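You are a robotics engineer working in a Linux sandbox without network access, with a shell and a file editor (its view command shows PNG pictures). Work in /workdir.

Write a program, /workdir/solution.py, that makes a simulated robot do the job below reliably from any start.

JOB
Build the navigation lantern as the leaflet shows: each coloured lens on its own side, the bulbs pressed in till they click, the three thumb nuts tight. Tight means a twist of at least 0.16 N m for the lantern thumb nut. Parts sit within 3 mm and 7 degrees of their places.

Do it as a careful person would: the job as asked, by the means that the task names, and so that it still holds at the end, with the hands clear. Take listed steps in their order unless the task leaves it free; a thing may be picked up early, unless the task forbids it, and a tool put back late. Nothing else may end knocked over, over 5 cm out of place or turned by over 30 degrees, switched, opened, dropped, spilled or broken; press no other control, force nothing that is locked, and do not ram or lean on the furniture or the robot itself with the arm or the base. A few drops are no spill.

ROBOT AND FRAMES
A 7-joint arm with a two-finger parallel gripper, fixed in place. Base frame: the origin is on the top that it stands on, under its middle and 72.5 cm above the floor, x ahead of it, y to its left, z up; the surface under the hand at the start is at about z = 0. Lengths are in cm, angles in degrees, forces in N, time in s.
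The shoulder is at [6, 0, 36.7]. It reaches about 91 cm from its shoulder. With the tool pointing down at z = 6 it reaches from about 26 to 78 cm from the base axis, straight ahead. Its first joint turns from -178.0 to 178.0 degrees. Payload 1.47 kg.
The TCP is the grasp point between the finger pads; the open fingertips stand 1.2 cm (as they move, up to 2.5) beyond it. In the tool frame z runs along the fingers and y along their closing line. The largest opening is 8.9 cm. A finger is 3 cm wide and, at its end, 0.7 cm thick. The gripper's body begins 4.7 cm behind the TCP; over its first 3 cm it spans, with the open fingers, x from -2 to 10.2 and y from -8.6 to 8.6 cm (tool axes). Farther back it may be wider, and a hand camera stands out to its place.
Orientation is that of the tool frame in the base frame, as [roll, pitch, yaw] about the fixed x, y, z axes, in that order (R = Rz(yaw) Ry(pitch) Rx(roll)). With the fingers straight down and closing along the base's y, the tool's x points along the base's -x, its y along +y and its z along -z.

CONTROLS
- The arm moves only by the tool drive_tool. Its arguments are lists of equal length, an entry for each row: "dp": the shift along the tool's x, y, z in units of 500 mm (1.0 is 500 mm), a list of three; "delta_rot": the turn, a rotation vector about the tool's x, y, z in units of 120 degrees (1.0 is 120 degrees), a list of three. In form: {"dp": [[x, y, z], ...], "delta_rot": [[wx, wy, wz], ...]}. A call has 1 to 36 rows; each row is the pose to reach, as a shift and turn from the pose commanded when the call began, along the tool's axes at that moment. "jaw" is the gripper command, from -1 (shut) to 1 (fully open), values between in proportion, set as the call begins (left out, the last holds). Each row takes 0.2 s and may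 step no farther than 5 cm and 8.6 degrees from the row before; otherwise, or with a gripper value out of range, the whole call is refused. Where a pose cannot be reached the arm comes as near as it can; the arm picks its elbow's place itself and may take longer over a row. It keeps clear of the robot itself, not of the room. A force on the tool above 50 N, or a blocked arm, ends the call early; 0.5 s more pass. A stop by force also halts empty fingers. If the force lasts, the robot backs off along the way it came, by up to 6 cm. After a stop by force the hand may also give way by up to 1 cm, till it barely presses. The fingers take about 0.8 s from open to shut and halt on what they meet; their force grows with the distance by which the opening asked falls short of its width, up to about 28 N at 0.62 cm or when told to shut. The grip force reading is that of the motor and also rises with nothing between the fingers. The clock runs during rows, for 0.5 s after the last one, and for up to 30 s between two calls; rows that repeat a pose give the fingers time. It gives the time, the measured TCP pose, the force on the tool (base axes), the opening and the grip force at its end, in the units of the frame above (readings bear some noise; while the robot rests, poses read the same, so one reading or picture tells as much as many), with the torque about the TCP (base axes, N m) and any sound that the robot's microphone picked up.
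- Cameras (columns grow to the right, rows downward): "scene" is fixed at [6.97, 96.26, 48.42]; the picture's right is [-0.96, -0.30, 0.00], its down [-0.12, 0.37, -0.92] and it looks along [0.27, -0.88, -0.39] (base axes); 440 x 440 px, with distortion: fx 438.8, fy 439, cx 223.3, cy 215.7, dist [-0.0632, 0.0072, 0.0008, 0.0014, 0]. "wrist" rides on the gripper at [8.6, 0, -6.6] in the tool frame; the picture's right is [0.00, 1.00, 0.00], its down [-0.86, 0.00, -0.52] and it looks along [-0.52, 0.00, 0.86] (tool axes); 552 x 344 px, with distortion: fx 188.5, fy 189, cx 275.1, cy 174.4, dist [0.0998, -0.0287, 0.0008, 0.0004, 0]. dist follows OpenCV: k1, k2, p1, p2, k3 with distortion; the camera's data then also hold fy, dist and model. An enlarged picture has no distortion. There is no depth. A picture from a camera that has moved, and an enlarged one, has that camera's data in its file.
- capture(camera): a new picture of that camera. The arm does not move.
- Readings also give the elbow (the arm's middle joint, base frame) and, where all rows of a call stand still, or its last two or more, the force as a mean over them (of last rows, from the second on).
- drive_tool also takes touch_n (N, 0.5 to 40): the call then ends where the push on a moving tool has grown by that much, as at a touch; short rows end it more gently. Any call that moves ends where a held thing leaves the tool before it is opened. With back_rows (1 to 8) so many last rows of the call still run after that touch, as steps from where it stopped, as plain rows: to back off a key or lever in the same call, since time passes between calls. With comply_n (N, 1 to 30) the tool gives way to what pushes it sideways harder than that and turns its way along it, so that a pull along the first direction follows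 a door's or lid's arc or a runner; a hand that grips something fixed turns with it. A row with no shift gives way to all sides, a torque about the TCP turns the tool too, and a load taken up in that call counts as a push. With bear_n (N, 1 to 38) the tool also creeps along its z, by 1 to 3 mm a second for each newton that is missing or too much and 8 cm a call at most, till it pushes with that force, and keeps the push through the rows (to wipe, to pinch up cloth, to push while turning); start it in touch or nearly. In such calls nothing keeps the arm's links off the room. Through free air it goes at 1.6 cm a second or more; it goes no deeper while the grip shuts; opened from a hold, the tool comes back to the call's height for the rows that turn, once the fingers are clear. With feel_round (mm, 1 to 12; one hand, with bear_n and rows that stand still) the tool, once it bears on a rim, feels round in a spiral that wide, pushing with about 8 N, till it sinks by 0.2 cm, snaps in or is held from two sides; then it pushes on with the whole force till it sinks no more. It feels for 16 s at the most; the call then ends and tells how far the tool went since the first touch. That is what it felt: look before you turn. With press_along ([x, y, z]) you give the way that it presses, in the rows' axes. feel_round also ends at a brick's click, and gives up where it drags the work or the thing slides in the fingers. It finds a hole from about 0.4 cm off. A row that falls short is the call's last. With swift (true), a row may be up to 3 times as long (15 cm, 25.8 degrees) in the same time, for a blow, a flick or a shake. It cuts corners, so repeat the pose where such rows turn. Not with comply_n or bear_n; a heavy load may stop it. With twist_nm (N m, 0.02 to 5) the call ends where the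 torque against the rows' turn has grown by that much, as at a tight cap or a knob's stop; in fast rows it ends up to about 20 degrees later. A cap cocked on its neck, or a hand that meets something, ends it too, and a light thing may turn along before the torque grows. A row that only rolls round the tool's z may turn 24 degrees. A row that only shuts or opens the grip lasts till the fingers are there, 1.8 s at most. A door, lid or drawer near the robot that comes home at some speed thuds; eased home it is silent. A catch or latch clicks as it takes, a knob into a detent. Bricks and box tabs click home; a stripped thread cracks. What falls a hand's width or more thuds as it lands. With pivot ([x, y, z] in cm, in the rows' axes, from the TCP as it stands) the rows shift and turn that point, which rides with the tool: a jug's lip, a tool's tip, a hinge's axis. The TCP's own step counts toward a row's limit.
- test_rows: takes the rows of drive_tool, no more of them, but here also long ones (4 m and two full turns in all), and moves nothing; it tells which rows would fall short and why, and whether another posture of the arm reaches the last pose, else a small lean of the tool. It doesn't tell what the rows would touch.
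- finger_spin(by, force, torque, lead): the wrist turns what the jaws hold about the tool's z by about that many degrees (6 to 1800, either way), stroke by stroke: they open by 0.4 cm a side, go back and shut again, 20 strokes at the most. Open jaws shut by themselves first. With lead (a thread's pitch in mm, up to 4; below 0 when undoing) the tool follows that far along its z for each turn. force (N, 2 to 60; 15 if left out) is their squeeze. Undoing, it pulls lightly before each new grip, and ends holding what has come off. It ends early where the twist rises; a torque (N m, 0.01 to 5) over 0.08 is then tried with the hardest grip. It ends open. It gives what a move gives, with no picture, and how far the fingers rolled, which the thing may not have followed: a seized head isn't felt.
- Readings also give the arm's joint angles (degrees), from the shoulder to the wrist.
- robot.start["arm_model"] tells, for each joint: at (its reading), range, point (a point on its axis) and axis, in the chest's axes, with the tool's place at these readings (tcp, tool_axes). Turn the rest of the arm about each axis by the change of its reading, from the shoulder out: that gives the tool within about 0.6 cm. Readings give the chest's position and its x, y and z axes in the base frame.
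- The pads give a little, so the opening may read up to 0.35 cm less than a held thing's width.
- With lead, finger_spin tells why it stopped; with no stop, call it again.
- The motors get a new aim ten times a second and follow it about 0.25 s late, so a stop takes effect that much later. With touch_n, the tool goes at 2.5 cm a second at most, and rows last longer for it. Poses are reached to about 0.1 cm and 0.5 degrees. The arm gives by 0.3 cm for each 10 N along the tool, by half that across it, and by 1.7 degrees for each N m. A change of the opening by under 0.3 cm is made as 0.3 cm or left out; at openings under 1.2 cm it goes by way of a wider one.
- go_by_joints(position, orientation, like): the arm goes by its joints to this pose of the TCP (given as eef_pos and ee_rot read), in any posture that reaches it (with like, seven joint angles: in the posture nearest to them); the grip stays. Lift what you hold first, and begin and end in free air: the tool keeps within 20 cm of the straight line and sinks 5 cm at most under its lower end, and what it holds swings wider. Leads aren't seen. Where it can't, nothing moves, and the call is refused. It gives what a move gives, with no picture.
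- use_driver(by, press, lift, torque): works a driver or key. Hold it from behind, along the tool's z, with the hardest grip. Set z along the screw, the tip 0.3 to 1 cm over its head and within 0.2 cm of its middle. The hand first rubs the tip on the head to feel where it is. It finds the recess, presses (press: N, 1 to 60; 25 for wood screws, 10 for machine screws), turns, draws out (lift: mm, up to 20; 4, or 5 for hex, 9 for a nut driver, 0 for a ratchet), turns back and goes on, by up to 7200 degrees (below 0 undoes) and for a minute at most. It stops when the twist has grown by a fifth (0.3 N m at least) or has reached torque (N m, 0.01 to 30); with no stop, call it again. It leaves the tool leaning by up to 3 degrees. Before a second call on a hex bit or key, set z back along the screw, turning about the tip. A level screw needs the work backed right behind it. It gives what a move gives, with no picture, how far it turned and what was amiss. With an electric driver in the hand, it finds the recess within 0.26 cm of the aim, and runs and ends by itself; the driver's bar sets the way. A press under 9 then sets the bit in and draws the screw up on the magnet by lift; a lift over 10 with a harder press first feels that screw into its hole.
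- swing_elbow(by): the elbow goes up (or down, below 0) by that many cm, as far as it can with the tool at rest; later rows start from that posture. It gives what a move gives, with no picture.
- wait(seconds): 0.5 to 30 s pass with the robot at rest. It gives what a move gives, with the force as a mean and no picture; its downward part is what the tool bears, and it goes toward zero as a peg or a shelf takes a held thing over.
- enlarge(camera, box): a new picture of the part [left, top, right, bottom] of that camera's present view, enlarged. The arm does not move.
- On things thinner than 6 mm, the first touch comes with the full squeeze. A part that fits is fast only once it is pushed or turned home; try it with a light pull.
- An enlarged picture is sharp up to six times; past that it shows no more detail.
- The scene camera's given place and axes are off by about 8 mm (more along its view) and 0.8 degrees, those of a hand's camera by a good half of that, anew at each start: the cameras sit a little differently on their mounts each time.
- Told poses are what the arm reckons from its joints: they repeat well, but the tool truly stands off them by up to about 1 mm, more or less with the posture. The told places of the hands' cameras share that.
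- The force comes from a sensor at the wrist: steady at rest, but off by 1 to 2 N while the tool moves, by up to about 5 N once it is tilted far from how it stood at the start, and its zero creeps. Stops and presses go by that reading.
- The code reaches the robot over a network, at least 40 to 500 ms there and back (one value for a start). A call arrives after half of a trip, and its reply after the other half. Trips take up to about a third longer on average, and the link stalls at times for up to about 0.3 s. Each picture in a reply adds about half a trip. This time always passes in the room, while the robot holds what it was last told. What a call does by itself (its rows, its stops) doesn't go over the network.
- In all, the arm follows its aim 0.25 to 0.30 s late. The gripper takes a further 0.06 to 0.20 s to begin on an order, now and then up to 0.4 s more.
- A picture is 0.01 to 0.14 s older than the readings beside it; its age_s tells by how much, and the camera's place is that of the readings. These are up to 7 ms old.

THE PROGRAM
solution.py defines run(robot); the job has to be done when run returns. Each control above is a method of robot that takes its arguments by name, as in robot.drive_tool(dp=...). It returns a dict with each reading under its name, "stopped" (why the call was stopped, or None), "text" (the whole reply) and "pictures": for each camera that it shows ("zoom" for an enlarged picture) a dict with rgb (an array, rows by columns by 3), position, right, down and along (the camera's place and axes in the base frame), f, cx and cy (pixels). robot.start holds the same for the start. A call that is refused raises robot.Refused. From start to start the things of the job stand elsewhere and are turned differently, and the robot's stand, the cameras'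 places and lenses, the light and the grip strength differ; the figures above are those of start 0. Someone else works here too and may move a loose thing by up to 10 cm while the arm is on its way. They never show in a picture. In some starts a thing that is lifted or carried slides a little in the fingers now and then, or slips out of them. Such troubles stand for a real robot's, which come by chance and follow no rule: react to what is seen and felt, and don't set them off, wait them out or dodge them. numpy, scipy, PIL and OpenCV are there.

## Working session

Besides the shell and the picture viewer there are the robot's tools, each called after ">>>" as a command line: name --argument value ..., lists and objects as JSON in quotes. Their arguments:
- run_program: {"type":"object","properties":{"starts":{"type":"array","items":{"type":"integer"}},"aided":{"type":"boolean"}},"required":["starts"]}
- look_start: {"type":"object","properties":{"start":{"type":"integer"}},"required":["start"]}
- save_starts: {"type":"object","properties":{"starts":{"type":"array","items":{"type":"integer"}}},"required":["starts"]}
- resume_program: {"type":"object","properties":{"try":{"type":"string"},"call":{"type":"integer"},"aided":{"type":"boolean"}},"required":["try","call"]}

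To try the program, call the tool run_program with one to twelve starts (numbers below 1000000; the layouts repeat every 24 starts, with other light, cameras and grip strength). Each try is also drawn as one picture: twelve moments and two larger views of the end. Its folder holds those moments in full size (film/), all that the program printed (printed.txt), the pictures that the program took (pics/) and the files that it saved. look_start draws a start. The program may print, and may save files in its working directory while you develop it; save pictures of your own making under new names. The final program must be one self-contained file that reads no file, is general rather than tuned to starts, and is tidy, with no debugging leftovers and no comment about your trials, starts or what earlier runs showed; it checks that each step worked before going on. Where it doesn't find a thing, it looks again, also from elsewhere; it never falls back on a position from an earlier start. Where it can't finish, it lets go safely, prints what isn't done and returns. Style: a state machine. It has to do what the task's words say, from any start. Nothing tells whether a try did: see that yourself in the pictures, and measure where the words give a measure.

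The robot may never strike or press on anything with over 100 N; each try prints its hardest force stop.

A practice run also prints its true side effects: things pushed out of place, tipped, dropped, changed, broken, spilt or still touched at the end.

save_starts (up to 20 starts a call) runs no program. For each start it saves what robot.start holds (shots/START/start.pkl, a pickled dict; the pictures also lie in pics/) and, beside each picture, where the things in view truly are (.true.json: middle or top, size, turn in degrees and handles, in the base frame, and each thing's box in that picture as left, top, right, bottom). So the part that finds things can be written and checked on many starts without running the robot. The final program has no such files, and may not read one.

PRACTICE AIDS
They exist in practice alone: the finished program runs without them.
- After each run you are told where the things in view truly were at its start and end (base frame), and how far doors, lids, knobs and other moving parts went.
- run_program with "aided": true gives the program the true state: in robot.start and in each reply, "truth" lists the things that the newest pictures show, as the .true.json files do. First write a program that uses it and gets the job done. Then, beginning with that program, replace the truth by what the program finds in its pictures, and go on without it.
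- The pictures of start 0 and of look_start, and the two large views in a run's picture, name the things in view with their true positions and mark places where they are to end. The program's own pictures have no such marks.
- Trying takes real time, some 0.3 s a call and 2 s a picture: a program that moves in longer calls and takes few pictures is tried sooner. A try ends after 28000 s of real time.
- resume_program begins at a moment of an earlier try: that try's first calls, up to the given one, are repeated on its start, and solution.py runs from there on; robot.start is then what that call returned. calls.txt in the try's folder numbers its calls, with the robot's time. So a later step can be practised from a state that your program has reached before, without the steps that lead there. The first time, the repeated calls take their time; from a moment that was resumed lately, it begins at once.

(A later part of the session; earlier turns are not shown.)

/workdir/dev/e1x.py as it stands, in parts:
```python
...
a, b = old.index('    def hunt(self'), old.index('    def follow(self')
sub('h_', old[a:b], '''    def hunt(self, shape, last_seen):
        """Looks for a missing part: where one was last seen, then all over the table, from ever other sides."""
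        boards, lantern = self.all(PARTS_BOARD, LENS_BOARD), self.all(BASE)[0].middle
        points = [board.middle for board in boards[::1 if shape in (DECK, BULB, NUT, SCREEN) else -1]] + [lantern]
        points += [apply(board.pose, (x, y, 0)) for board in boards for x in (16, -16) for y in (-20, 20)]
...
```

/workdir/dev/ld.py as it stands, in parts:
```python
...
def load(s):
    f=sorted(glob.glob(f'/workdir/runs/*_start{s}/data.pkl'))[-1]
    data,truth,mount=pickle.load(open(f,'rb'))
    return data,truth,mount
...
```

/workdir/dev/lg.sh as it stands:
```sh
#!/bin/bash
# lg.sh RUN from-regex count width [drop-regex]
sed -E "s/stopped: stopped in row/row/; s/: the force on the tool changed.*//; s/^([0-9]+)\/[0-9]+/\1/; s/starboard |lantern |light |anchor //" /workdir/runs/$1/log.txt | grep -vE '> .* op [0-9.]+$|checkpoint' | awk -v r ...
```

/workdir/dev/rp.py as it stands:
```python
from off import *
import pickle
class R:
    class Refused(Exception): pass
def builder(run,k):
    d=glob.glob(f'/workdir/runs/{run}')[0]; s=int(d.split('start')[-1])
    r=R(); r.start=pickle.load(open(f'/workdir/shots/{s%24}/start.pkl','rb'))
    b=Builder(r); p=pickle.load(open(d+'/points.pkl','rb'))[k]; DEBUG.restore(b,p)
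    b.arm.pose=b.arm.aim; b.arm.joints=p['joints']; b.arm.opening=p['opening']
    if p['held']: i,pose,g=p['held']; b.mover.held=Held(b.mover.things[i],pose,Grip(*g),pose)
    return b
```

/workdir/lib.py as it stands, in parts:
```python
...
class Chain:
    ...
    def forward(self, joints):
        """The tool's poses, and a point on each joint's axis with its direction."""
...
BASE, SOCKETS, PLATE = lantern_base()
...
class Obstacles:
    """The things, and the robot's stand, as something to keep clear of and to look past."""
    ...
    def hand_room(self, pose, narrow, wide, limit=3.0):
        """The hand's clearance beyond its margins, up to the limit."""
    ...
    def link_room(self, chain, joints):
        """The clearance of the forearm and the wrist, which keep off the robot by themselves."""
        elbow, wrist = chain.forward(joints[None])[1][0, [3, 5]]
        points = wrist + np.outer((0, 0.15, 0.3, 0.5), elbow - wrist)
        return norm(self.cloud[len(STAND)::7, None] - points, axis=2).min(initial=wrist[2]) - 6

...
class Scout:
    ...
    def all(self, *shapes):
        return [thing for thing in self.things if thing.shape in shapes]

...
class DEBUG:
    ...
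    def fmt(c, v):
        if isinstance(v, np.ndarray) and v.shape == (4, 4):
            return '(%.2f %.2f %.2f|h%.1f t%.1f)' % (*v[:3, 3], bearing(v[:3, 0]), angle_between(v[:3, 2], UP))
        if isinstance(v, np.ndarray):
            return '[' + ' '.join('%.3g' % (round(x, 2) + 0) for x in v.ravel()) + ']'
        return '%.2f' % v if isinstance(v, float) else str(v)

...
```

```bash
cd /workdir; dev/lg.sh 029_start28 'CHOOSE 15' 200 140 '==|last look' | head -40
```

```text
1200 #232 inspect thumb nut (35.90 -32.67 0.91|h-14.5 t89.8) 0.80 [0.79 0.8]
1242 closed 2.33 2.45 lean 0.19
1255 lower to 0.00 with 3 at -0.19 [-0.7 -0.2 -0.9]
1264 #234 inspect thumb nut (25.86 34.92 1.84|h41.1 t89.5) 0.73 [0.72 0.73]
1304 closed 2.52 2.62 lean 0.56
1309 lower to 0.00 with 3 at 0.02 [-0.4 -0.3 -0.9]
1318 #236 inspect thumb nut (26.04 35.10 1.80|h165.4 t89.7) 0.62 [0.61 0.62]
1358 closed 2.55 2.62 lean 0.32
1363 lower to 0.00 with 3 at 0.01 [-0.6 -0.4 -0.8]
1372 #238 inspect thumb nut (25.88 35.01 1.88|h0.5 t90.1) 0.71 [0.71 0.69]
1412 closed 2.52 2.60 lean 0.13
1417 lower to 0.00 with 3 at 0.03 [-0.2 -0.6 -1]
1426 #240 inspect thumb nut (26.11 34.94 1.85|h-167.7 t90.1) 0.70 [0.69 0.7]
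1466 closed 2.55 2.60 lean 0.06
1471 lower to 0.00 with 3 at -0.02 [-0.2 -0.7 -1]
1480 #242 inspect thumb nut (26.11 34.99 1.85|h-2.1 t90.8) 0.74 [0.72 0.74]
1520 closed 2.48 2.57 lean 1.01
1525 lower to 0.00 with 3 at 0.06 [-0.2 -0.2 -0.6]
1534 #244 inspect thumb nut (26.01 35.03 1.86|h4.4 t90.3) 0.77 [0.77 0.75]
1573 closed 1.52 1.82 lean 1.79
1577 travel True [20 25 37 138 -34 27 35] [61 19 0 140 1 23 10]
1581 lower to 0.00 with 3 at 0.00 [0 -0.7 -0.9]
1590 #246 inspect thumb nut (26.46 35.49 1.69|h-129.2 t90.0) 0.76 [0.76 0.74]
1631 closed 1.48 1.52 lean 0.01
1637 lower to 0.00 with 3 at 0.02 [-0.3 -0.2 -1.2]
1646 #248 inspect thumb nut (26.59 35.77 1.86|h97.3 t86.3) 0.77 [0.77 0.76]
1687 closed 1.52 1.79 lean 3.73
1693 lower to 0.00 with 3 at 0.01 [0 -0.5 -1.3]
1702 #250 inspect thumb nut (26.59 35.85 1.90|h105.3 t87.5) 0.78 [0.78 0.78]
1742 closed 1.52 1.83 lean 3.30
1747 lower to 0.00 with 3 at 0.04 [-0.5 0.1 -1]
1756 #252 inspect thumb nut (26.03 34.68 2.00|h82.2 t88.2) 0.73 [0.73 0.34]
1796 closed 1.52 1.77 lean 1.84
1802 lower to 0.00 with 3 at -0.04 [-0.9 -0.5 0.3]
1811 #254 inspect thumb nut (26.42 35.16 1.81|h-177.8 t86.5) 0.79 [0.79 0.66]
1851 closed 1.52 1.79 lean 2.06
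1857 lower to 0.00 with 3 at -0.03 [-0.2 -0.3 -1.1]
1866 #256 inspect thumb nut (26.44 35.43 1.86|h-130.3 t87.6) 0.79 [0.78 0.79]
```

```bash
cd /workdir/dev; cat > t18.py <<'E'
from rp import *
P=pickle.load(open(f'/workdir/runs/029_start46/points.pkl','rb'))
k=[i for i,p in enumerate(P) if p['clock']>235][0]; b=builder('029_start46',k); ch=b.arm.chain
base=b.scout.all(BASE)[0]; print(P[k]['clock'],P[k]['joints'])
for j in ([-15,66,-38,101,41,-10,20],[-55,50,0,94,-104,23,128],[78,57,-66,176,-20,-32,-74],[-11,6,0,165,-122,34,-11],P[k]['joints'],[51,68,-106,154,-103,-74,105]):
    pose,pts,_=ch.forward(np.array([j],float)); print(DEBUG.fmt(pose[0]),'elbow',pts[0,3].round(),'wrist',pts[0,5].round(),'j7',pts[0,6].round(),'link',round(Obstacles([base]).link_room(ch,np.array(j,float)),1),round(Obstacles([base]).hand_room(pose[0],1.6,1.6,9),1))
E
OMP_NUM_THREADS=1 python t18.py; awk '$2>205 && $2<256' ../runs/029_start46/calls.txt | awk '{printf "%s:%s:%s ",$1,$2,substr($4,1,5)}'; echo; grep -h 'travel ' ../runs/02[79]_*/log.txt | wc -l; grep -E 'follow|unwound' ../runs/029_start46/log.txt | head -5 | cut -c1-140; ls ../runs/029_start46/film
```

```text
236.3 [ 77.3  54.6 -68.  176.  -21.9 -30.5 -75.9]
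(42.89 -57.36 8.64|h-86.4 t132.4) elbow [ 33. -10.  45.] wrist [ 39. -35.  20.] j7 [ 42. -46.  19.] link 3.0 5.7
(42.81 -57.05 7.95|h-86.4 t133.6) elbow [ 21. -21.  52.] wrist [ 36. -43.  28.] j7 [ 42. -46.  18.] link 10.6 5.0
(33.29 -11.59 8.84|h119.3 t140.4) elbow [16. 24. 51.] wrist [20. -3. 29.] j7 [28. -3. 20.] link 21.8 5.8
(33.33 -11.80 8.88|h119.3 t140.6) elbow [14. -2. 65.] wrist [27. -4. 33.] j7 [28. -4. 20.] link 21.0 5.9
(33.15 -11.69 9.00|h119.7 t141.6) elbow [16. 23. 52.] wrist [20. -3. 29.] j7 [29. -4. 21.] link 21.8 6.0
(31.83 -12.39 19.77|h-31.1 t169.1) elbow [27. 18. 49.] wrist [ 26. -17.  44.] j7 [ 29. -11.  34.] link 24.7 9
120:205.5:drive 121:210.3:drive 122:212.8:drive 123:213.0:enlar 124:216.3:drive 125:217.7:drive 126:218.9:drive 127:219.1:enlar 128:226.1:drive 129:229.3:drive 130:229.5:enlar 131:233.7:drive 132:235.0:drive 133:236.3:drive 134:237.4:drive 135:243.0:drive 136:244.7:drive 137:249.3:go_by 138:249.5:enlar 139:252.4:drive 140:252.8:enlar 
177
437/909 #93 follow plate (29.61 -27.42 0.04|h177.9 t0.0) 0.72 0.33
515/1051 #112 follow plate (29.60 -27.46 0.05|h178.0 t0.0) 0.68 0.68
627/1252 #136 follow plate (29.60 -27.47 0.06|h178.0 t0.0) 0.68 0.68
705/1390 #155 follow plate (29.74 -27.46 0.09|h177.8 t0.0) 0.71 0.74
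814/1574 #181 follow plate (29.61 -27.44 0.06|h178.0 t0.0) 0.67 0.67
00_0s.png
01_49s.png
02_74s.png
03_114s.png
04_144s.png
05_205s.png
06_261s.png
07_358s.png
08_447s.png
09_618s.png
10_723s.png
11_836s.png
```

```bash
cd /workdir; for d in runs/02[79]_start*; do echo -n "${d#runs/}:$(grep -c snap $d/log.txt)/$(grep -c 'with 36' $d/log.txt) "; done; echo; grep -h -B1 'with 36' runs/02[79]_start*/log.txt | cut -c1-150; grep -h -m2 snap runs/029_start24/log.txt | cut -c1-220; grep -h 'sight sockets' runs/02[79]_start*/log.txt | wc -l; for d in runs/02[79]_start*; do awk '/== CHOOSE 3/{exit} /sight sockets/{print $(NF-6)}' $d/log.txt; done | sort -n | head -22 | tr '\n' ' '; grep -h 'travel ' runs/029_*/log.txt | cut -d' ' -f3- | shuf -n 14 --random-source=/bin/ls; grep -h 'go_by' -B1 runs/029_start24/calls.txt | head -24 | awk '{printf "%s:%s ",$2,substr($4,1,5)}'
```

```text
027_start10:0/4 027_start11:0/3 027_start12:4/0 027_start13:3/1 027_start14:0/3 027_start16:1/3 027_start2:3/1 027_start20:2/2 027_start23:1/4 027_start3:3/0 027_start7:1/3 027_start8:1/3 029_start24:1/4 029_start25:0/0 029_start28:2/2 029_start29:0/4 029_start30:0/4 029_start33:0/4 029_start39:1/4 029_start41:0/4 029_start42:1/3 029_start43:0/4 029_start45:0/4 029_start46:0/3 
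160/422 lower to -0.30 with 22 at 0.11 [-1.5 2.3 10.5]
161/423 lower to -0.50 with 36 at 0.10 [-2.4 3.5 15]
--
246/571 lower to -0.30 with 22 at -0.01 [-1 1.7 8.5]
247/573 lower to -0.50 with 36 at -0.01 [-2.1 3.3 13.6]
--
390/815 lower to -0.30 with 22 at 0.06 [-1.8 3.6 11.3]
391/817 lower to -0.50 with 36 at 0.05 [-2.6 4.5 14.6]
--
786/1464 lower to -0.30 with 22 at -0.07 [-0.4 1.9 5.8]
787/1467 lower to -0.50 with 36 at -0.08 [-0.1 4.1 10.6]
--
140/385 lower to -0.30 with 22 at 0.09 [-1.7 2.1 9.1]
141/387 lower to -0.50 with 36 at 0.08 [-2.4 3.8 14.1]
--
179/458 lower to -0.30 with 22 at 0.09 [-1.7 2.5 9.5]
180/460 lower to -0.50 with 36 at 0.08 [-2.4 4 14.2]
--
265/622 lower to -0.30 with 22 at 0.11 [-2.6 2.4 11]
266/623 lower to -0.50 with 36 at 0.09 [-4.6 3.7 16.7]
--
942/1610 lower to -0.30 with 22 at 0.02 [-2.2 2.6 9.6]
943/1616 lower to -0.50 with 36 at -0.00 [0.3 0.7 7.4]
--
126/341 lower to -0.30 with 22 at 0.02 [-2.4 2.7 13.4]
127/343 lower to -0.50 with 36 at 0.01 [-2.6 4 17.7]
--
265/602 lower to -0.30 with 22 at 0.07 [-3 2.5 10.8]
266/604 lower to -0.50 with 36 at 0.06 [-4.6 3.9 16.8]
--
393/806 lower to -0.30 with 22 at 0.08 [0.2 -0.1 0.1]
394/808 lower to -0.50 with 36 at 0.05 [-2.6 3 17.7]
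--
138/356 lower to -0.30 with 22 at 0.05 [-0.3 0.1 0.3]
139/358 lower to -0.50 with 36 at 0.02 [-3.5 3.2 18.1]
--
257/574 lower to -0.30 with 22 at 0.06 [-0.4 0.8 0.5]
259/576 lower to -0.50 with 36 at 0.02 [-3.5 2.2 15.6]
--
921/1676    > [29.8 -14.7 12.9] F [-3.4 2.8 14.7] op 1.60 hardest press of base, trunk or arm so far: 52 N stops so far: 1
921/1676 lower to -0.50 with 36 at 0.03 [-3.4 2.8 14.7]
--
345/727 lower to -0.30 with 22 at 0.02 [-4.4 -1.2 14.7]
346/730 lower to -0.50 with 36 at -0.01 [-6.6 -2.8 24.7]
--
152/381 lower to -0.30 with 22 at 0.10 [-0.8 3.6 12.4]
153/383 lower to -0.50 with 36 at 0.09 [-1.4 5.4 19.5]
--
903/1598 lower to -0.30 with 22 at 0.08 [-1.8 1.9 7.7]
904/1602 lower to -0.50 with 36 at 0.07 [-3.3 2.3 12.2]
--
139/348 lower to -0.30 with 22 at 0.18 [-0.4 2.5 11.6]
140/349 lower to -0.50 with 36 at 0.17 [-1.8 3.1 14.5]
--
192/436 lower to -0.30 with 22 at 0.09 [-2.5 3.2 9.9]
193/439 lower to -0.50 with 36 at 0.08 [-2.8 4.5 14.5]
--
278/586 lower to -0.30 with 22 at 0.12 [-3.5 2.1 10.4]
279/587 lower to -0.50 with 36 at 0.12 [-4.4 3.7 15.8]
--
880/1627 lower to -0.30 with 22 at 0.03 [-0.8 2.6 7.2]
881/1630 lower to -0.50 with 36 at 0.02 [-2.1 3.2 11]
--
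294/656 lower to -0.30 with 22 at 0.08 [-1.4 1.2 7.3]
295/658 lower to -0.50 with 36 at 0.08 [-3.4 3.3 14]
--
380/800 lower to -0.30 with 22 at 0.02 [-2.5 2.3 12.9]
380/802 lower to -0.50 with 36 at 0.02 [-2.8 3 16.4]
--
885/1608 lower to -0.30 with 22 at 0.04 [-0.5 2.1 9.5]
886/1613 lower to -0.50 with 36 at 0.03 [-1.3 3.3 12.8]
--
237/562    > [43.3 3.69 7.97] F [-7.9 -0.1 18] op 1.56 heard: snap
237/562 lower to -0.50 with 36 at -0.01 [-7.9 -0.1 18]
--
364/770 lower to -0.30 with 22 at 0.16 [-4.4 0.1 11.8]
365/772 lower to -0.50 with 36 at 0.15 [-5.3 1.1 15.3]
--
475/971 lower to -0.30 with 22 at -0.23 [-1.1 0.3 3]
476/972 lower to -0.50 with 36 at -0.25 [-3.2 -0.1 8.8]
--
161/347    > [34.1 9.29 7.92] F [-7.9 0 23.2] op 1.59 heard: snap
161/347 lower to -0.50 with 36 at -0.07 [-7.9 0 23.2]
--
255/505 lower to -0.30 with 22 at 0.16 [-0.8 0.1 0.1]
256/507 lower to -0.50 with 36 at 0.05 [-6.9 -1.2 26.9]
--
380/717 lower to -0.30 with 22 at 0.10 [-4.6 -2 16.9]
381/720 lower to -0.50 with 36 at 0.08 [-6.1 -2.6 23.6]
--
896/1524 lower to -0.30 with 22 at 0.09 [-0.2 -0.2 8.1]
897/1531 lower to -0.50 with 36 at 0.07 [-0.5 -0.2 10.2]
--
397/740 lower to -0.30 with 22 at 0.10 [-0.6 1.2 0.2]
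399/742 lower to -0.50 with 36 at 0.07 [-5.5 1.1 19.2]
--
964/1641 lower to -0.30 with 22 at 0.07 [-1.2 -0.9 9.5]
965/1647 lower to -0.50 with 36 at 0.06 [-5 -0.3 17]
--
275/546 lower to -0.30 with 22 at 0.00 [-0.2 0.4 3.1]
276/549 lower to -0.50 with 36 at -0.01 [-1.3 3.3 14.7]
--
398/766 lower to -0.30 with 22 at 0.06 [-2 1.7 9.2]
399/769 lower to -0.50 with 36 at 0.05 [-3.7 4 15.1]
--
563/1009 lower to -0.30 with 22 at 0.15 [-2.8 2.2 10.1]
564/1011 lower to -0.50 with 36 at 0.14 [-3.2 3.5 16]
--
1042/1745 lower to -0.30 with 22 at 0.04 [-1.6 1.7 8.8]
1043/1750 lower to -0.50 with 36 at 0.03 [-3.9 2.7 15.1]
--
283/529 lower to -0.30 with 22 at 0.07 [-0.7 2.1 8.3]
284/531 lower to -0.50 with 36 at 0.06 [-0.8 2.7 12.2]
--
357/663 lower to -0.30 with 22 at 0.09 [-3 2.8 12.1]
358/664 lower to -0.50 with 36 at 0.09 [-4.5 4.1 15.7]
--
444/813 lower to -0.30 with 22 at -0.04 [-1.2 0.2 6.9]
445/814 lower to -0.50 with 36 at -0.05 [-2.7 1.6 12.2]
--
1010/1757 lower to -0.30 with 22 at -0.15 [-0.7 -0.4 4.4]
1010/1760 lower to -0.50 with 36 at -0.16 [-2.5 1.1 10]
--
133/336 lower to -0.30 with 22 at 0.12 [-2.9 -1.2 11.1]
134/338 lower to -0.50 with 36 at 0.12 [-6 -2.2 17]
--
215/472 lower to -0.30 with 22 at 0.08 [-2.2 -2.1 11.9]
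216/474 lower to -0.50 with 36 at 0.08 [-3.2 -2.4 16.2]
--
303/638 lower to -0.30 with 22 at 0.11 [1 0.4 0.5]
304/640 lower to -0.50 with 36 at 0.09 [-3.8 -1.8 18.7]
--
968/1733 lower to -0.30 with 22 at 0.03 [-2.4 -1.2 11]
969/1737 lower to -0.50 with 36 at 0.02 [-3.3 -2 15.1]
--
124/293 lower to -0.30 with 22 at -0.03 [-1 1.4 6.1]
125/295 lower to -0.50 with 36 at -0.08 [-3.4 1.7 17.1]
--
211/441 lower to -0.30 with 22 at -0.01 [-0.8 0.6 1.7]
212/443 lower to -0.50 with 36 at -0.04 [-5.4 1.3 23.4]
--
292/581 lower to -0.30 with 22 at 0.09 [-0.3 1.5 9.3]
292/583 lower to -0.50 with 36 at 0.06 [-4.5 1.3 20.7]
--
770/1363 lower to -0.30 with 22 at -0.02 [-2.8 0.6 13.2]
771/1368 lower to -0.50 with 36 at -0.02 [-2.4 0.2 13.6]
--
151/315 lower to -0.30 with 22 at 0.08 [-1.3 -4.1 8.8]
152/317 lower to -0.50 with 36 at 0.08 [-2.5 -6.8 14.7]
--
249/468 lower to -0.30 with 22 at 0.15 [-1.8 -4.1 10.9]
250/471 lower to -0.50 with 36 at 0.15 [-3 -4.9 15.1]
--
353/654 lower to -0.30 with 22 at 0.10 [-0.7 -2.8 9.2]
354/656 lower to -0.50 with 36 at 0.10 [-1.9 -3.5 12.8]
--
873/1433    > [29.6 45.6 13.1] F [-1.2 -3.1 10.1] op 1.60 stops so far: 1
873/1433 lower to -0.50 with 36 at -0.02 [-1.2 -3.1 10.1]
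--
217/464 lower to -0.30 with 22 at 0.16 [-2.2 2.2 12.7]
218/466 lower to -0.50 with 36 at 0.15 [-3.2 2.8 17.2]
--
342/700 lower to -0.30 with 22 at 0.05 [-1.6 2.9 11.4]
343/702 lower to -0.50 with 36 at 0.05 [-3.7 5.1 17.2]
--
857/1532 lower to -0.30 with 22 at 0.06 [-1.1 1.4 9.3]
858/1537 lower to -0.50 with 36 at 0.05 [-1.4 3.3 13.4]
--
140/348 lower to -0.30 with 22 at 0.10 [-3 2.2 12]
141/349 lower to -0.50 with 36 at 0.08 [-4 3 17]
--
215/471 lower to -0.30 with 22 at -0.04 [-2.8 2.7 8.3]
216/473 lower to -0.50 with 36 at -0.04 [-4.5 3.9 13.2]
--
463/875 lower to -0.30 with 22 at -0.04 [-2.3 2.3 8]
463/876 lower to -0.50 with 36 at -0.05 [-3.8 3.8 13.5]
--
880/1501 lower to -0.30 with 22 at 0.04 [-1.7 0.9 8.7]
880/1505 lower to -0.50 with 36 at 0.03 [-3.2 2.3 14]
--
152/354 lower to -0.30 with 22 at 0.00 [0.2 0.9 3.7]
153/355 lower to -0.50 with 36 at -0.05 [-4.6 4.5 26.8]
--
267/559 lower to -0.30 with 22 at 0.07 [-2.7 2.9 15.5]
268/561 lower to -0.50 with 36 at 0.07 [-3.2 3.1 19.6]
--
361/723 lower to -0.30 with 22 at 0.12 [0 0.4 1.2]
362/726 lower to -0.50 with 36 at 0.09 [-5 3.3 19.6]
--
811/1439 lower to -0.30 with 22 at 0.08 [0.2 0 0.8]
812/1444 lower to -0.50 with 36 at 0.06 [-3.8 2.9 16.9]
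--
139/332 lower to -0.30 with 22 at 0.01 [-2.2 2.7 11.8]
140/334 lower to -0.50 with 36 at 0.01 [-3.9 2.8 15.2]
--
182/409 lower to -0.30 with 22 at 0.09 [-1.9 2.1 9.6]
183/411 lower to -0.50 with 36 at 0.08 [-3 4.2 16.7]
--
314/661 lower to -0.30 with 22 at -0.00 [-2.7 -0.3 7.4]
315/665 lower to -0.50 with 36 at -0.00 [-3.1 0.1 11.2]
161/347    > [34.1 9.29 7.92] F [-7.9 0 23.2] op 1.59 heard: snap
520
0.15 0.15 0.15 0.16 0.16 0.16 0.53 0.55 0.56 0.56 0.61 0.64 0.64 0.64 0.64 0.65 0.65 0.65 0.66 0.66 0.66 0.67 True [-92 61 44 99 13 44 -115] [-56 49 0 95 57 61 -139]
True [-102 49 32 156 -11 -56 -38] [-69 42 0 154 -24 -63 -9]
True [-16 -43 33 167 27 54 83] [13 -38 0 168 0 49 104]
True [37 -32 -31 146 -29 64 98] [2 -27 0 147 -11 59 83]
True [51 68 -106 154 -103 -74 105] [-25 -32 0 173 -2 29 7]
True [14 -63 -52 154 -26 73 -71] [-47 -37 0 154 20 70 -115]
True [5 31 34 130 -17 65 14] [40 25 0 131 1 62 -1]
True [57 -28 -49 156 -29 48 -146] [10 -20 0 157 0 43 -169]
True [106 55 -34 156 0 -71 36] [70 47 0 156 8 -73 4]
True [74 -43 -51 162 -39 56 42] [26 -30 0 165 0 45 11]
True [31 -28 -58 176 -12 18 -73] [-7 -18 0 173 49 25 -112]
True [-2 50 47 117 -6 61 -132] [43 36 0 115 31 68 -160]
True [5 -32 43 164 -26 67 130] [47 -24 0 161 -42 78 144]
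True [-16 -34 -42 170 -34 42 -26] [-49 -28 0 172 0 36 -49]
1.4:drive 5.3:go_by 5.6:enlar 8.4:go_by 8.7:enlar 10.8:go_by : 88.8:drive 90.4:go_by : 294.9:drive 296.7:go_by : 419.0:drive 420.9:go_by : 462.3:drive 464.0:go_by : 483.1:drive 484.6:go_by : 498.9:drive 500.4:go_by 
```

```bash
cd /workdir; wc -l src/*; cat src/a_head.py src/b_arm.py
```

```text
   97 src/a_head.py
  160 src/b_arm.py
  260 src/c_shapes.py
   79 src/d_world.py
   81 src/e_camera.py
  165 src/f_fit.py
  146 src/g_motion.py
  248 src/h_scout.py
  229 src/i_plan.py
   26 src/j_steps.py
   96 src/k_hand.py
  321 src/l_build.py
 1908 total
"""Builds the navigation lantern as its leaflet shows.

The wrist camera is calibrated on the lantern's base, and every thing is found by fitting the edges of its known
shape to pictures. A state machine then takes the leaflet's steps in order: find a part, plan a grasp (setting the
part down to grasp it anew where need be), pick it, check it in the fingers, seat it by touch and check it again.

Lengths are in cm and angles in degrees. A pose is a 4 x 4 matrix.
"""
import contextlib
import itertools
import math
from collections import Counter, namedtuple
from enum import Enum

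import cv2
import numpy as np
from numpy.linalg import inv, norm
from scipy.ndimage import gaussian_filter1d
from scipy.spatial import cKDTree
from scipy.spatial.transform import Rotation


class Setback(Exception):
    """A step did not work and may be tried again."""


class Stuck(Exception):
    """The job cannot be finished."""


# ---------------------------------------------------------------------------------------------------------- poses

def rigid(position=(0, 0, 0), turn=(0, 0, 0)):
    """The pose of a position and a rotation vector."""
    pose = np.eye(4)
    pose[:3, :3] = cv2.Rodrigues(np.radians(np.array(turn, float)))[0]
    pose[:3, 3] = position
    return pose


def shift(x=0.0, y=0.0, z=0.0):
    return rigid((x, y, z))


def roll(angle):
    return rigid(turn=(angle, 0, 0))


def pitch(angle):
    return rigid(turn=(0, angle, 0))


def spin(angle):
    return rigid(turn=(0, 0, angle))


def apply(pose, points):
    return np.asarray(points, float) @ pose[:3, :3].T + pose[:3, 3]


def unit(vectors):
    return vectors / (norm(vectors, axis=-1, keepdims=True) + 1e-12)


def polar(radius, angle, z=0.0):
    radius, angle, z = np.broadcast_arrays(radius, np.radians(angle), z)
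    return np.stack([radius * np.cos(angle), radius * np.sin(angle), z], -1)


def bearing(vector):
    return math.degrees(math.atan2(vector[1], vector[0]))


def angle_between(a, b):
    return np.degrees(np.arccos(np.clip(np.sum(unit(a) * unit(b), -1), -1, 1)))


def turn_of(pose):
    return Rotation.from_matrix(pose[:3, :3]).as_rotvec(degrees=True)


def gap(a, b):
    """The distance and the angle between two poses."""
    step = inv(a) @ b
    return norm(step[:3, 3]), norm(turn_of(step))


def line(a, b, step, turn=7.5):
    """Evenly spaced poses after a, up to and including b."""
    distance, angle = gap(a, b)
    count = max(1, math.ceil(distance / step - 1e-6), math.ceil(angle / turn))
    way = inv(a) @ b
    return [a @ rigid(way[:3, 3] * k / count, turn_of(way) * k / count) for k in range(1, count + 1)]


UP = np.array([0.0, 0.0, 1.0])
DOWN = roll(180)


# ------------------------------------------------------------------------------------------------------------ arm

FULL_OPENING = 8.89


def tip_reach(opening):
    """How far the fingertips, which swing on links, stand beyond the TCP."""
    return math.sqrt(5.5 ** 2 - (opening / 2 - 0.9) ** 2) - 3.0


def hand_boxes(narrow, wide):
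    """The hand in the tool frame, its fingers anywhere between two openings: low corners, high corners, margins."""
    near, far = sorted([tip_reach(narrow), tip_reach(wide)])
    inner, outer = narrow / 2, wide / 2
    finger = [(1.5, inner, outer + 0.75, near - 1.3, far, 0.1),
              (1.5, inner, outer + 1.3, near - 4.1, far - 1.3, 0.15),
              (1.5, inner, outer + 2.0, near - 5.4, far - 3.8, 0.3),
              (0.8, inner + 1, min(outer + 3.6, 8.6), -6.0, far - 4.8, 0.3),
              (0.8, inner + 1, min(outer + 5.2, 8.6), -7.5, far - 5.8, 0.3)]
    boxes = [(-x, y0, z0, x, y1, z1, margin) for x, a, b, z0, z1, margin in finger for y0, y1 in ((a, b), (-b, -a))]
    boxes += [(-2.2, -5.3, -5.5, 2.45, 5.3, -4.7, 0.25),
              (-2.45, -5.3, -6.1, 2.8, 5.3, -5.5, 0.2),
              (-2.7, -5.3, -7.0, 3.05, 5.3, -6.1, 0.2),
              (-3.1, -5.3, -8.3, 3.4, 5.3, -7.0, 0.2),
              (-3.75, -5.3, -15.3, 3.75, 5.3, -8.3, 0.4),
              (-5.7, -1.8, -12.0, -3.4, 1.8, -8.2, 0.5),
              (7.2, -1.5, -10.2, 11.0, 1.5, -6.3, 0.6),
              (3.5, -1.5, -13.0, 8.2, 1.5, -9.0, 0.5),
              (-4.6, -4.6, -30.0, 4.6, 4.6, -15.3, 1.0)]
    boxes = np.array(boxes)
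    return boxes[:, :3], boxes[:, 3:6], boxes[:, 6]


class Chain:
    """The arm's kinematics, for many postures at once."""

    def __init__(self, start):
        model, chest = start['arm_model'], np.array(start['chest position'])
        self.at = np.array(model['at'])
        self.axes = unit(np.array(model['axis']))
        self.points = np.array(model['point']) + chest
        self.shoulder = self.points[0]
        self.tool = rigid(np.array(model['tcp']) + chest, turn_of(np.array(model['tool_axes']).T))
        # Near the shoulder the robot swings its elbow aside, which is worth a few degrees of the fourth joint.
        self.low, self.high = np.array(model['range']).T + [[6, 54, 6, 15, 6, 6, 4], [-6, -15, -6, 4, -6, -6, -4]]

    def forward(self, joints):
        """The tool's poses, and a point on each joint's axis with its direction."""
        link = np.tile(np.eye(4), (len(joints), 1, 1))
        points, axes = [], []
        for point, axis, angle in zip(self.points, self.axes, np.radians(joints - self.at).T):
            points.append(link[:, :3, :3] @ point + link[:, :3, 3])
            axes.append(link[:, :3, :3] @ axis)
            cross, angle = np.cross(np.eye(3), axis), angle[:, None, None]
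            link[:, :3, :3] = link[:, :3, :3] @ (np.eye(3) + np.sin(angle) * cross + (1 - np.cos(angle)) * cross @ cross)
            link[:, :3, 3] = points[-1] - link[:, :3, :3] @ point
        return link @ self.tool, np.stack(points, 1), np.stack(axes, 1)

    def postures(self, poses, seed=None):
        """Elbow-up joint angles for the poses, and for each the strain: infinite where it is out of reach."""
        poses = np.reshape(poses, (-1, 4, 4))
        joints = self.first_guess(poses) if seed is None else np.tile(seed, (len(poses), 1))
        for _ in range(20):
            at, points, axes = self.forward(joints)
            twist = Rotation.from_matrix(poses[:, :3, :3] @ at[:, :3, :3].transpose(0, 2, 1)).as_rotvec()
            error = np.concatenate([poses[:, :3, 3] - at[:, :3, 3], 20 * twist], 1)
            if abs(error).max() < 0.01:
                break
            slope = np.concatenate([np.cross(axes, at[:, None, :3, 3] - points), 20 * axes], 2)
            slope[:, 2] = 0
            step = np.degrees(slope @ np.linalg.solve(slope.transpose(0, 2, 1) @ slope + np.eye(6), error[..., None]))
            joints = joints + step[..., 0] * np.minimum(1, 25 / (abs(step).max(1) + 1e-9))
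        if seed is None:
            joints[:, 6] = (joints[:, 6] + 180) % 360 - 180
        room = np.minimum(joints - self.low, self.high - joints)
        strain = np.clip(1 - room / [20, 22, 20, 12, 20, 20, 25], 0, 1) @ [1, 1.5, 1, 4, 1, 1, 1]
        strain += abs(joints[:, 6]) / 400
        return joints, np.where((room.min(1) > 0) & (norm(error, axis=1) < 0.1), strain, np.inf)

    def first_guess(self, poses):
        wrist = poses[:, :3, 3] - 20 * poses[:, :3, 2] - self.shoulder
        stretch = np.clip((norm(wrist[:, :2], axis=1) - 20) / 50, 0, 1)
        joints = np.zeros((len(poses), 7))
        joints[:, 0] = np.degrees(np.arctan2(wrist[:, 1], wrist[:, 0]))
        joints[:, 1], joints[:, 3] = 70 * stretch ** 2 - 10, 170 - 110 * stretch
        joints[:, 5] = 180 - joints[:, 1] - joints[:, 3]
        turn = self.forward(joints)[0][:, :3, :3].transpose(0, 2, 1) @ poses[:, :3, :3]
        joints[:, 6] = np.degrees(np.arctan2(turn[:, 1, 0] - turn[:, 0, 1], turn[:, 0, 0] + turn[:, 1, 1]))
        return joints


class Arm:
    """Drives the robot, and keeps its newest readings and the pose last commanded (the aim)."""

    def __init__(self, robot):
        self.robot = robot
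        self.chain = Chain(robot.start)
        self.read(robot.start)
        self.aim = self.pose

    def read(self, reply):
        self.pose = rigid(reply['eef_pos'], Rotation.from_euler('xyz', reply['ee_rot'], True).as_rotvec(True))
        self.joints = np.array(reply['joint angles'])
        self.opening = reply['opening']
        self.force = np.array(reply.get('mean force', reply['ft_force']))
        self.text = reply['text']
        DEBUG.reply(reply)  # DEBUG
        return reply

    def rows(self, poses, **options):
        steps = [inv(self.aim) @ pose for pose in poses]
        return self.read(self.robot.drive_tool(dp=[list(step[:3, 3] / 50) for step in steps],
                                               delta_rot=[list(turn_of(step) / 120) for step in steps], **options))

    def drive(self, waypoints, step=4.6, **options):
        """Goes through the waypoints in straight lines; False if it ended early."""
        poses = [pose for a, b in zip([self.aim] + waypoints, waypoints) for pose in line(a, b, step)]
        for first in range(0, len(poses), 20):
            part = poses[first:first + 20]
            reply = self.rows(part, **options)
            if reply['stopped'] or 'stopped in row' in self.text or 'out of reach' in self.text:
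                self.halt_on([self.aim] + part)
                return False
            self.aim = part[-1]
            if 'snap' in self.text and gap(self.aim, self.pose)[0] > 0.2:
                self.halt_on(part)
                return False
        return True

    def halt_on(self, poses):
        """After an early end the aim lies on the path, beside the tool."""
        path = [pose for a, b in zip(poses, poses[1:] + poses[-1:]) for pose in [a] + line(a, b, 0.03)]
        nearest = min(path, key=lambda pose: norm(pose[:3, 3] - self.pose[:3, 3]))
        distance, angle = gap(nearest, self.pose)
        self.aim = nearest if distance < 0.25 and angle < 1.5 else self.pose

    def settle(self, pose, joints):
        """Takes a pose by the joints, which makes the aim exact and undoes any drift of the elbow."""
        try:
            self.read(self.robot.go_by_joints(
                position=list(pose[:3, 3]), like=list(joints),
                orientation=list(Rotation.from_matrix(pose[:3, :3]).as_euler('xyz', True))))
        except self.robot.Refused:
            return False
        self.aim = pose if gap(pose, self.pose)[0] < 0.3 else self.pose
        return True

    def jaw(self, opening):
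        self.rows([self.aim], jaw=float(np.clip(2 * opening / FULL_OPENING - 1, -1, 1)))

    def rest(self):
        self.read(self.robot.wait(seconds=0.5))

    def screw(self, angle, torque):
        """Turns the nut between the fingers clockwise: how far they rolled, and whether it took the torque."""
        reply = self.read(self.robot.finger_spin(by=float(angle), torque=torque, lead=THREAD_PITCH * 10))
        self.aim = self.pose
        return reply['fingers rolled'], 'rose to the torque' in self.text
```

```bash
cd /workdir; cat src/g_motion.py
```

```text
# --------------------------------------------------------------------------------------------------------- motion

# What is held: the thing, its pose in the tool frame as last seen, the grip, and that pose as it was taken.
Held = namedtuple('Held', 'thing pose grip taken')


def lifted(pose, height):
    """The tool's pose, or poses, moved up along the pads."""
    closing = pose[..., :3, 1]
    pose = pose.copy()
    pose[..., :3, 3] += height * unit(UP - closing * closing[..., 2:])
    return pose


class Mover:
    """Moves the hand through free air, clear of the known things."""

    def __init__(self, arm, camera, things):
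        self.arm, self.chain, self.camera, self.things = arm, arm.chain, camera, things
        self.held = None

    def obstacles(self, *left_out):
        left_out += (self.held.thing,) if self.held else ()
        return Obstacles([thing for thing in self.things if thing not in left_out])

    def room(self, obstacles, pose, joints):
        """The clearance of the arm, the hand and what it holds."""
        room = min(obstacles.hand_room(pose, self.arm.opening, self.arm.opening),
                   obstacles.link_room(self.chain, joints))
        if self.held and room > 0:
            room = min(room, obstacles.distance(apply(pose @ self.held.pose, self.held.thing.shape.cloud[::3])).min())
        return room

    def climb(self, rungs, height, obstacles):
        """Adds postures to these that lead up to that height: straight up, as far as reach and room allow."""
        pose = self.chain.forward(rungs[-1][None])[0][0]
        while pose[2, 3] < height - 0.5:
            outward = unit((pose[:3, 3] - 20 * pose[:3, 2] - self.chain.shoulder) * [1, 1, 0])
            steps = min(height - pose[2, 3], 4.0) * UP + np.outer((0, 1, -1, 2.2, -2.2, 5, -5), outward)
            options, strain = self.chain.postures([rigid(step) @ pose for step in steps], rungs[-1])
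            least = min(self.room(obstacles, pose, rungs[-1]) - 0.1, 0.6)
            for step, joints in zip(steps[np.isfinite(strain)], options[np.isfinite(strain)]):
                if all(self.room(obstacles, rigid(share * step) @ pose, joints) > least for share in (0.5, 1)):
                    pose = rigid(step) @ pose
                    rungs.append(joints)
                    break
            else:
                return

    def sweep(self, start, end):
        """Joints at an even number of short steps along the straight way between two postures."""
        poses = self.chain.forward(np.linspace(start, end, 13))[0]
        distance, angle = 12 * np.max([gap(*pair) for pair in zip(poses, poses[1:])], 0)
        return np.linspace(start, end, 2 * math.ceil(max(distance / 4.2, angle / 7) - 0.02) + 1)

    def clear_way(self, start, end, obstacles):
        """The poses along the lowest way between two postures that leaves room, less of it only near its ends."""
        ends = self.chain.forward(np.array([start, end]))[0]
        rooms = np.array([self.room(obstacles, *at) for at in zip(ends, (start, end))])
        lowest = 0 if gap(*ends)[0] < 5 else np.clip(ends[1, 2, 3], 14, 22)
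        up, down = [start], [end]
        for height in [lowest] + [height for height in (18, 22, 26, 30, 37, 44) if height > lowest]:
            self.climb(up, height, obstacles)
            self.climb(down, height, obstacles)
            joints = self.sweep(up[-1], down[-1])
            poses = self.chain.forward(joints)[0]
            needed = (rooms - 0.15 + 0.1 * norm(poses[:, None, :3, 3] - ends[:, :3, 3], axis=2)).min(1)
            if all(self.room(obstacles, *at) > min(room, 1.5) for *at, room in zip(poses, joints, needed)):
                return list(self.chain.forward(np.array([*up, *joints[2::2], *down[-2::-1]]))[0][1:])
        raise Setback('no clear way for the arm')

    def back_out(self, obstacles):
        """Takes the hand straight up out of a tight place."""
        poses = [lifted(self.arm.aim, height) for height in range(0, 17, 2)]
        rooms = np.array([self.room(obstacles, pose, self.arm.joints) for pose in poses])
        free = np.argmax(rooms >= min(rooms.max() - 0.2, 2.5))
        if free:
            self.arm.drive([poses[free]], step=2)

    def travel(self, goal):
        """Goes to a pose in free air; by way of a perch if the arm has wound itself up."""
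        if not self.follow_way(goal) or abs(self.arm.joints[2]) > 110:
            self.unwind()
            if not self.follow_way(goal):
                raise Setback('the arm could not follow its way')

    def follow_way(self, goal):
        """Takes the lowest clear way to the goal, and tells if the arm got there."""
        obstacles = self.obstacles()
        if gap(self.arm.aim, goal)[0] > 3:
            self.back_out(obstacles)
        start, end = self.chain.postures([self.arm.aim, goal])[0]
        start[6] += 360 * round((self.arm.joints[6] - start[6]) / 360)
        arrived = self.arm.drive(self.clear_way(start, end, obstacles)[:-1] + [goal])
        if not arrived and 'out of reach' not in self.arm.text:
            raise Setback('the arm was stopped on its way')
        joints = np.linspace(self.arm.joints, end, 9)
        poses, points, _ = self.chain.forward(joints)
        if not arrived or norm(points[0, 3] - points[-1, 3]) > 8 or np.ptp(joints[:, 4:], axis=0).max() > 60:
            DEBUG.say('travel', arrived, self.arm.joints.round(), end.round())  # DEBUG
            if all(self.room(obstacles, *at) > 0.8 for at in zip(poses, joints)):
                arrived |= self.arm.settle(goal, end)
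        return arrived

    def perch(self, azimuth):
        """A pose high over the table, from which the camera sees far."""
        return rigid(self.chain.shoulder * [1, 1, 0] + polar(42, azimuth, 45)) @ spin(azimuth) @ DOWN @ pitch(30)

    def unwind(self):
        """Takes the arm up to a perch, and into its usual posture there."""
        self.arm.drive([shift(z=max(0.0, 36 - self.arm.aim[2, 3])) @ self.arm.aim])
        pose = self.perch(bearing(self.arm.aim[:3, 3] - self.chain.shoulder))
        self.arm.settle(pose, self.arm.joints)
        self.arm.settle(pose, self.chain.postures(pose)[0][0])
        DEBUG.say('unwound', self.arm.joints.round())  # DEBUG

    def look_from(self, point, distance=26.0, slant=15.0, sight=(20, 0), unlike=(), ignoring=()):
        """Takes the camera to where it sees the point, about so far from the vertical, and not as from unlike.

        The sight tells how far the line of sight is off the tool's axis: toward the fingers, and sideways.
        """
        back = apply(roll(sight[1]) @ pitch(-sight[0]), -UP)
        options = []
        for heading, lean, reach in itertools.product(range(0, 360, 15), range(-30, 60, 10), (1, 1.25)):
            turn = spin(heading) @ DOWN @ pitch(lean)
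            toward = apply(turn, back)
            if all(angle_between(toward, eye - point) > 30 for eye in unlike):
                eye = point + reach * distance * toward
                options.append((rigid(eye - apply(turn, self.camera.mount[:3, 3])) @ turn,
                                abs(angle_between(toward, UP) - slant) / 25 + 3 * (reach - 1), eye))
        joints, strain = self.chain.postures([pose for pose, _, _ in options])
        costs = strain + [cost for _, cost, _ in options] + abs(joints - self.arm.joints).max(1) / 100
        obstacles, screens = self.obstacles(), self.obstacles(*ignoring)
        spots = point + 0.8 * np.vstack([np.eye(3), -np.eye(3)[:2]])
        lowest, best = np.inf, None
        for i in np.argsort(costs):
            if costs[i] >= lowest:
                break
            cost = costs[i] + 4 * screens.hides(spots, options[i][2]).mean()
            if cost < lowest and self.room(obstacles, options[i][0], joints[i]) > 2:
                lowest, best = cost, options[i][0]
        if best is None:
            raise Setback('no place to look from')
        self.travel(best)
```

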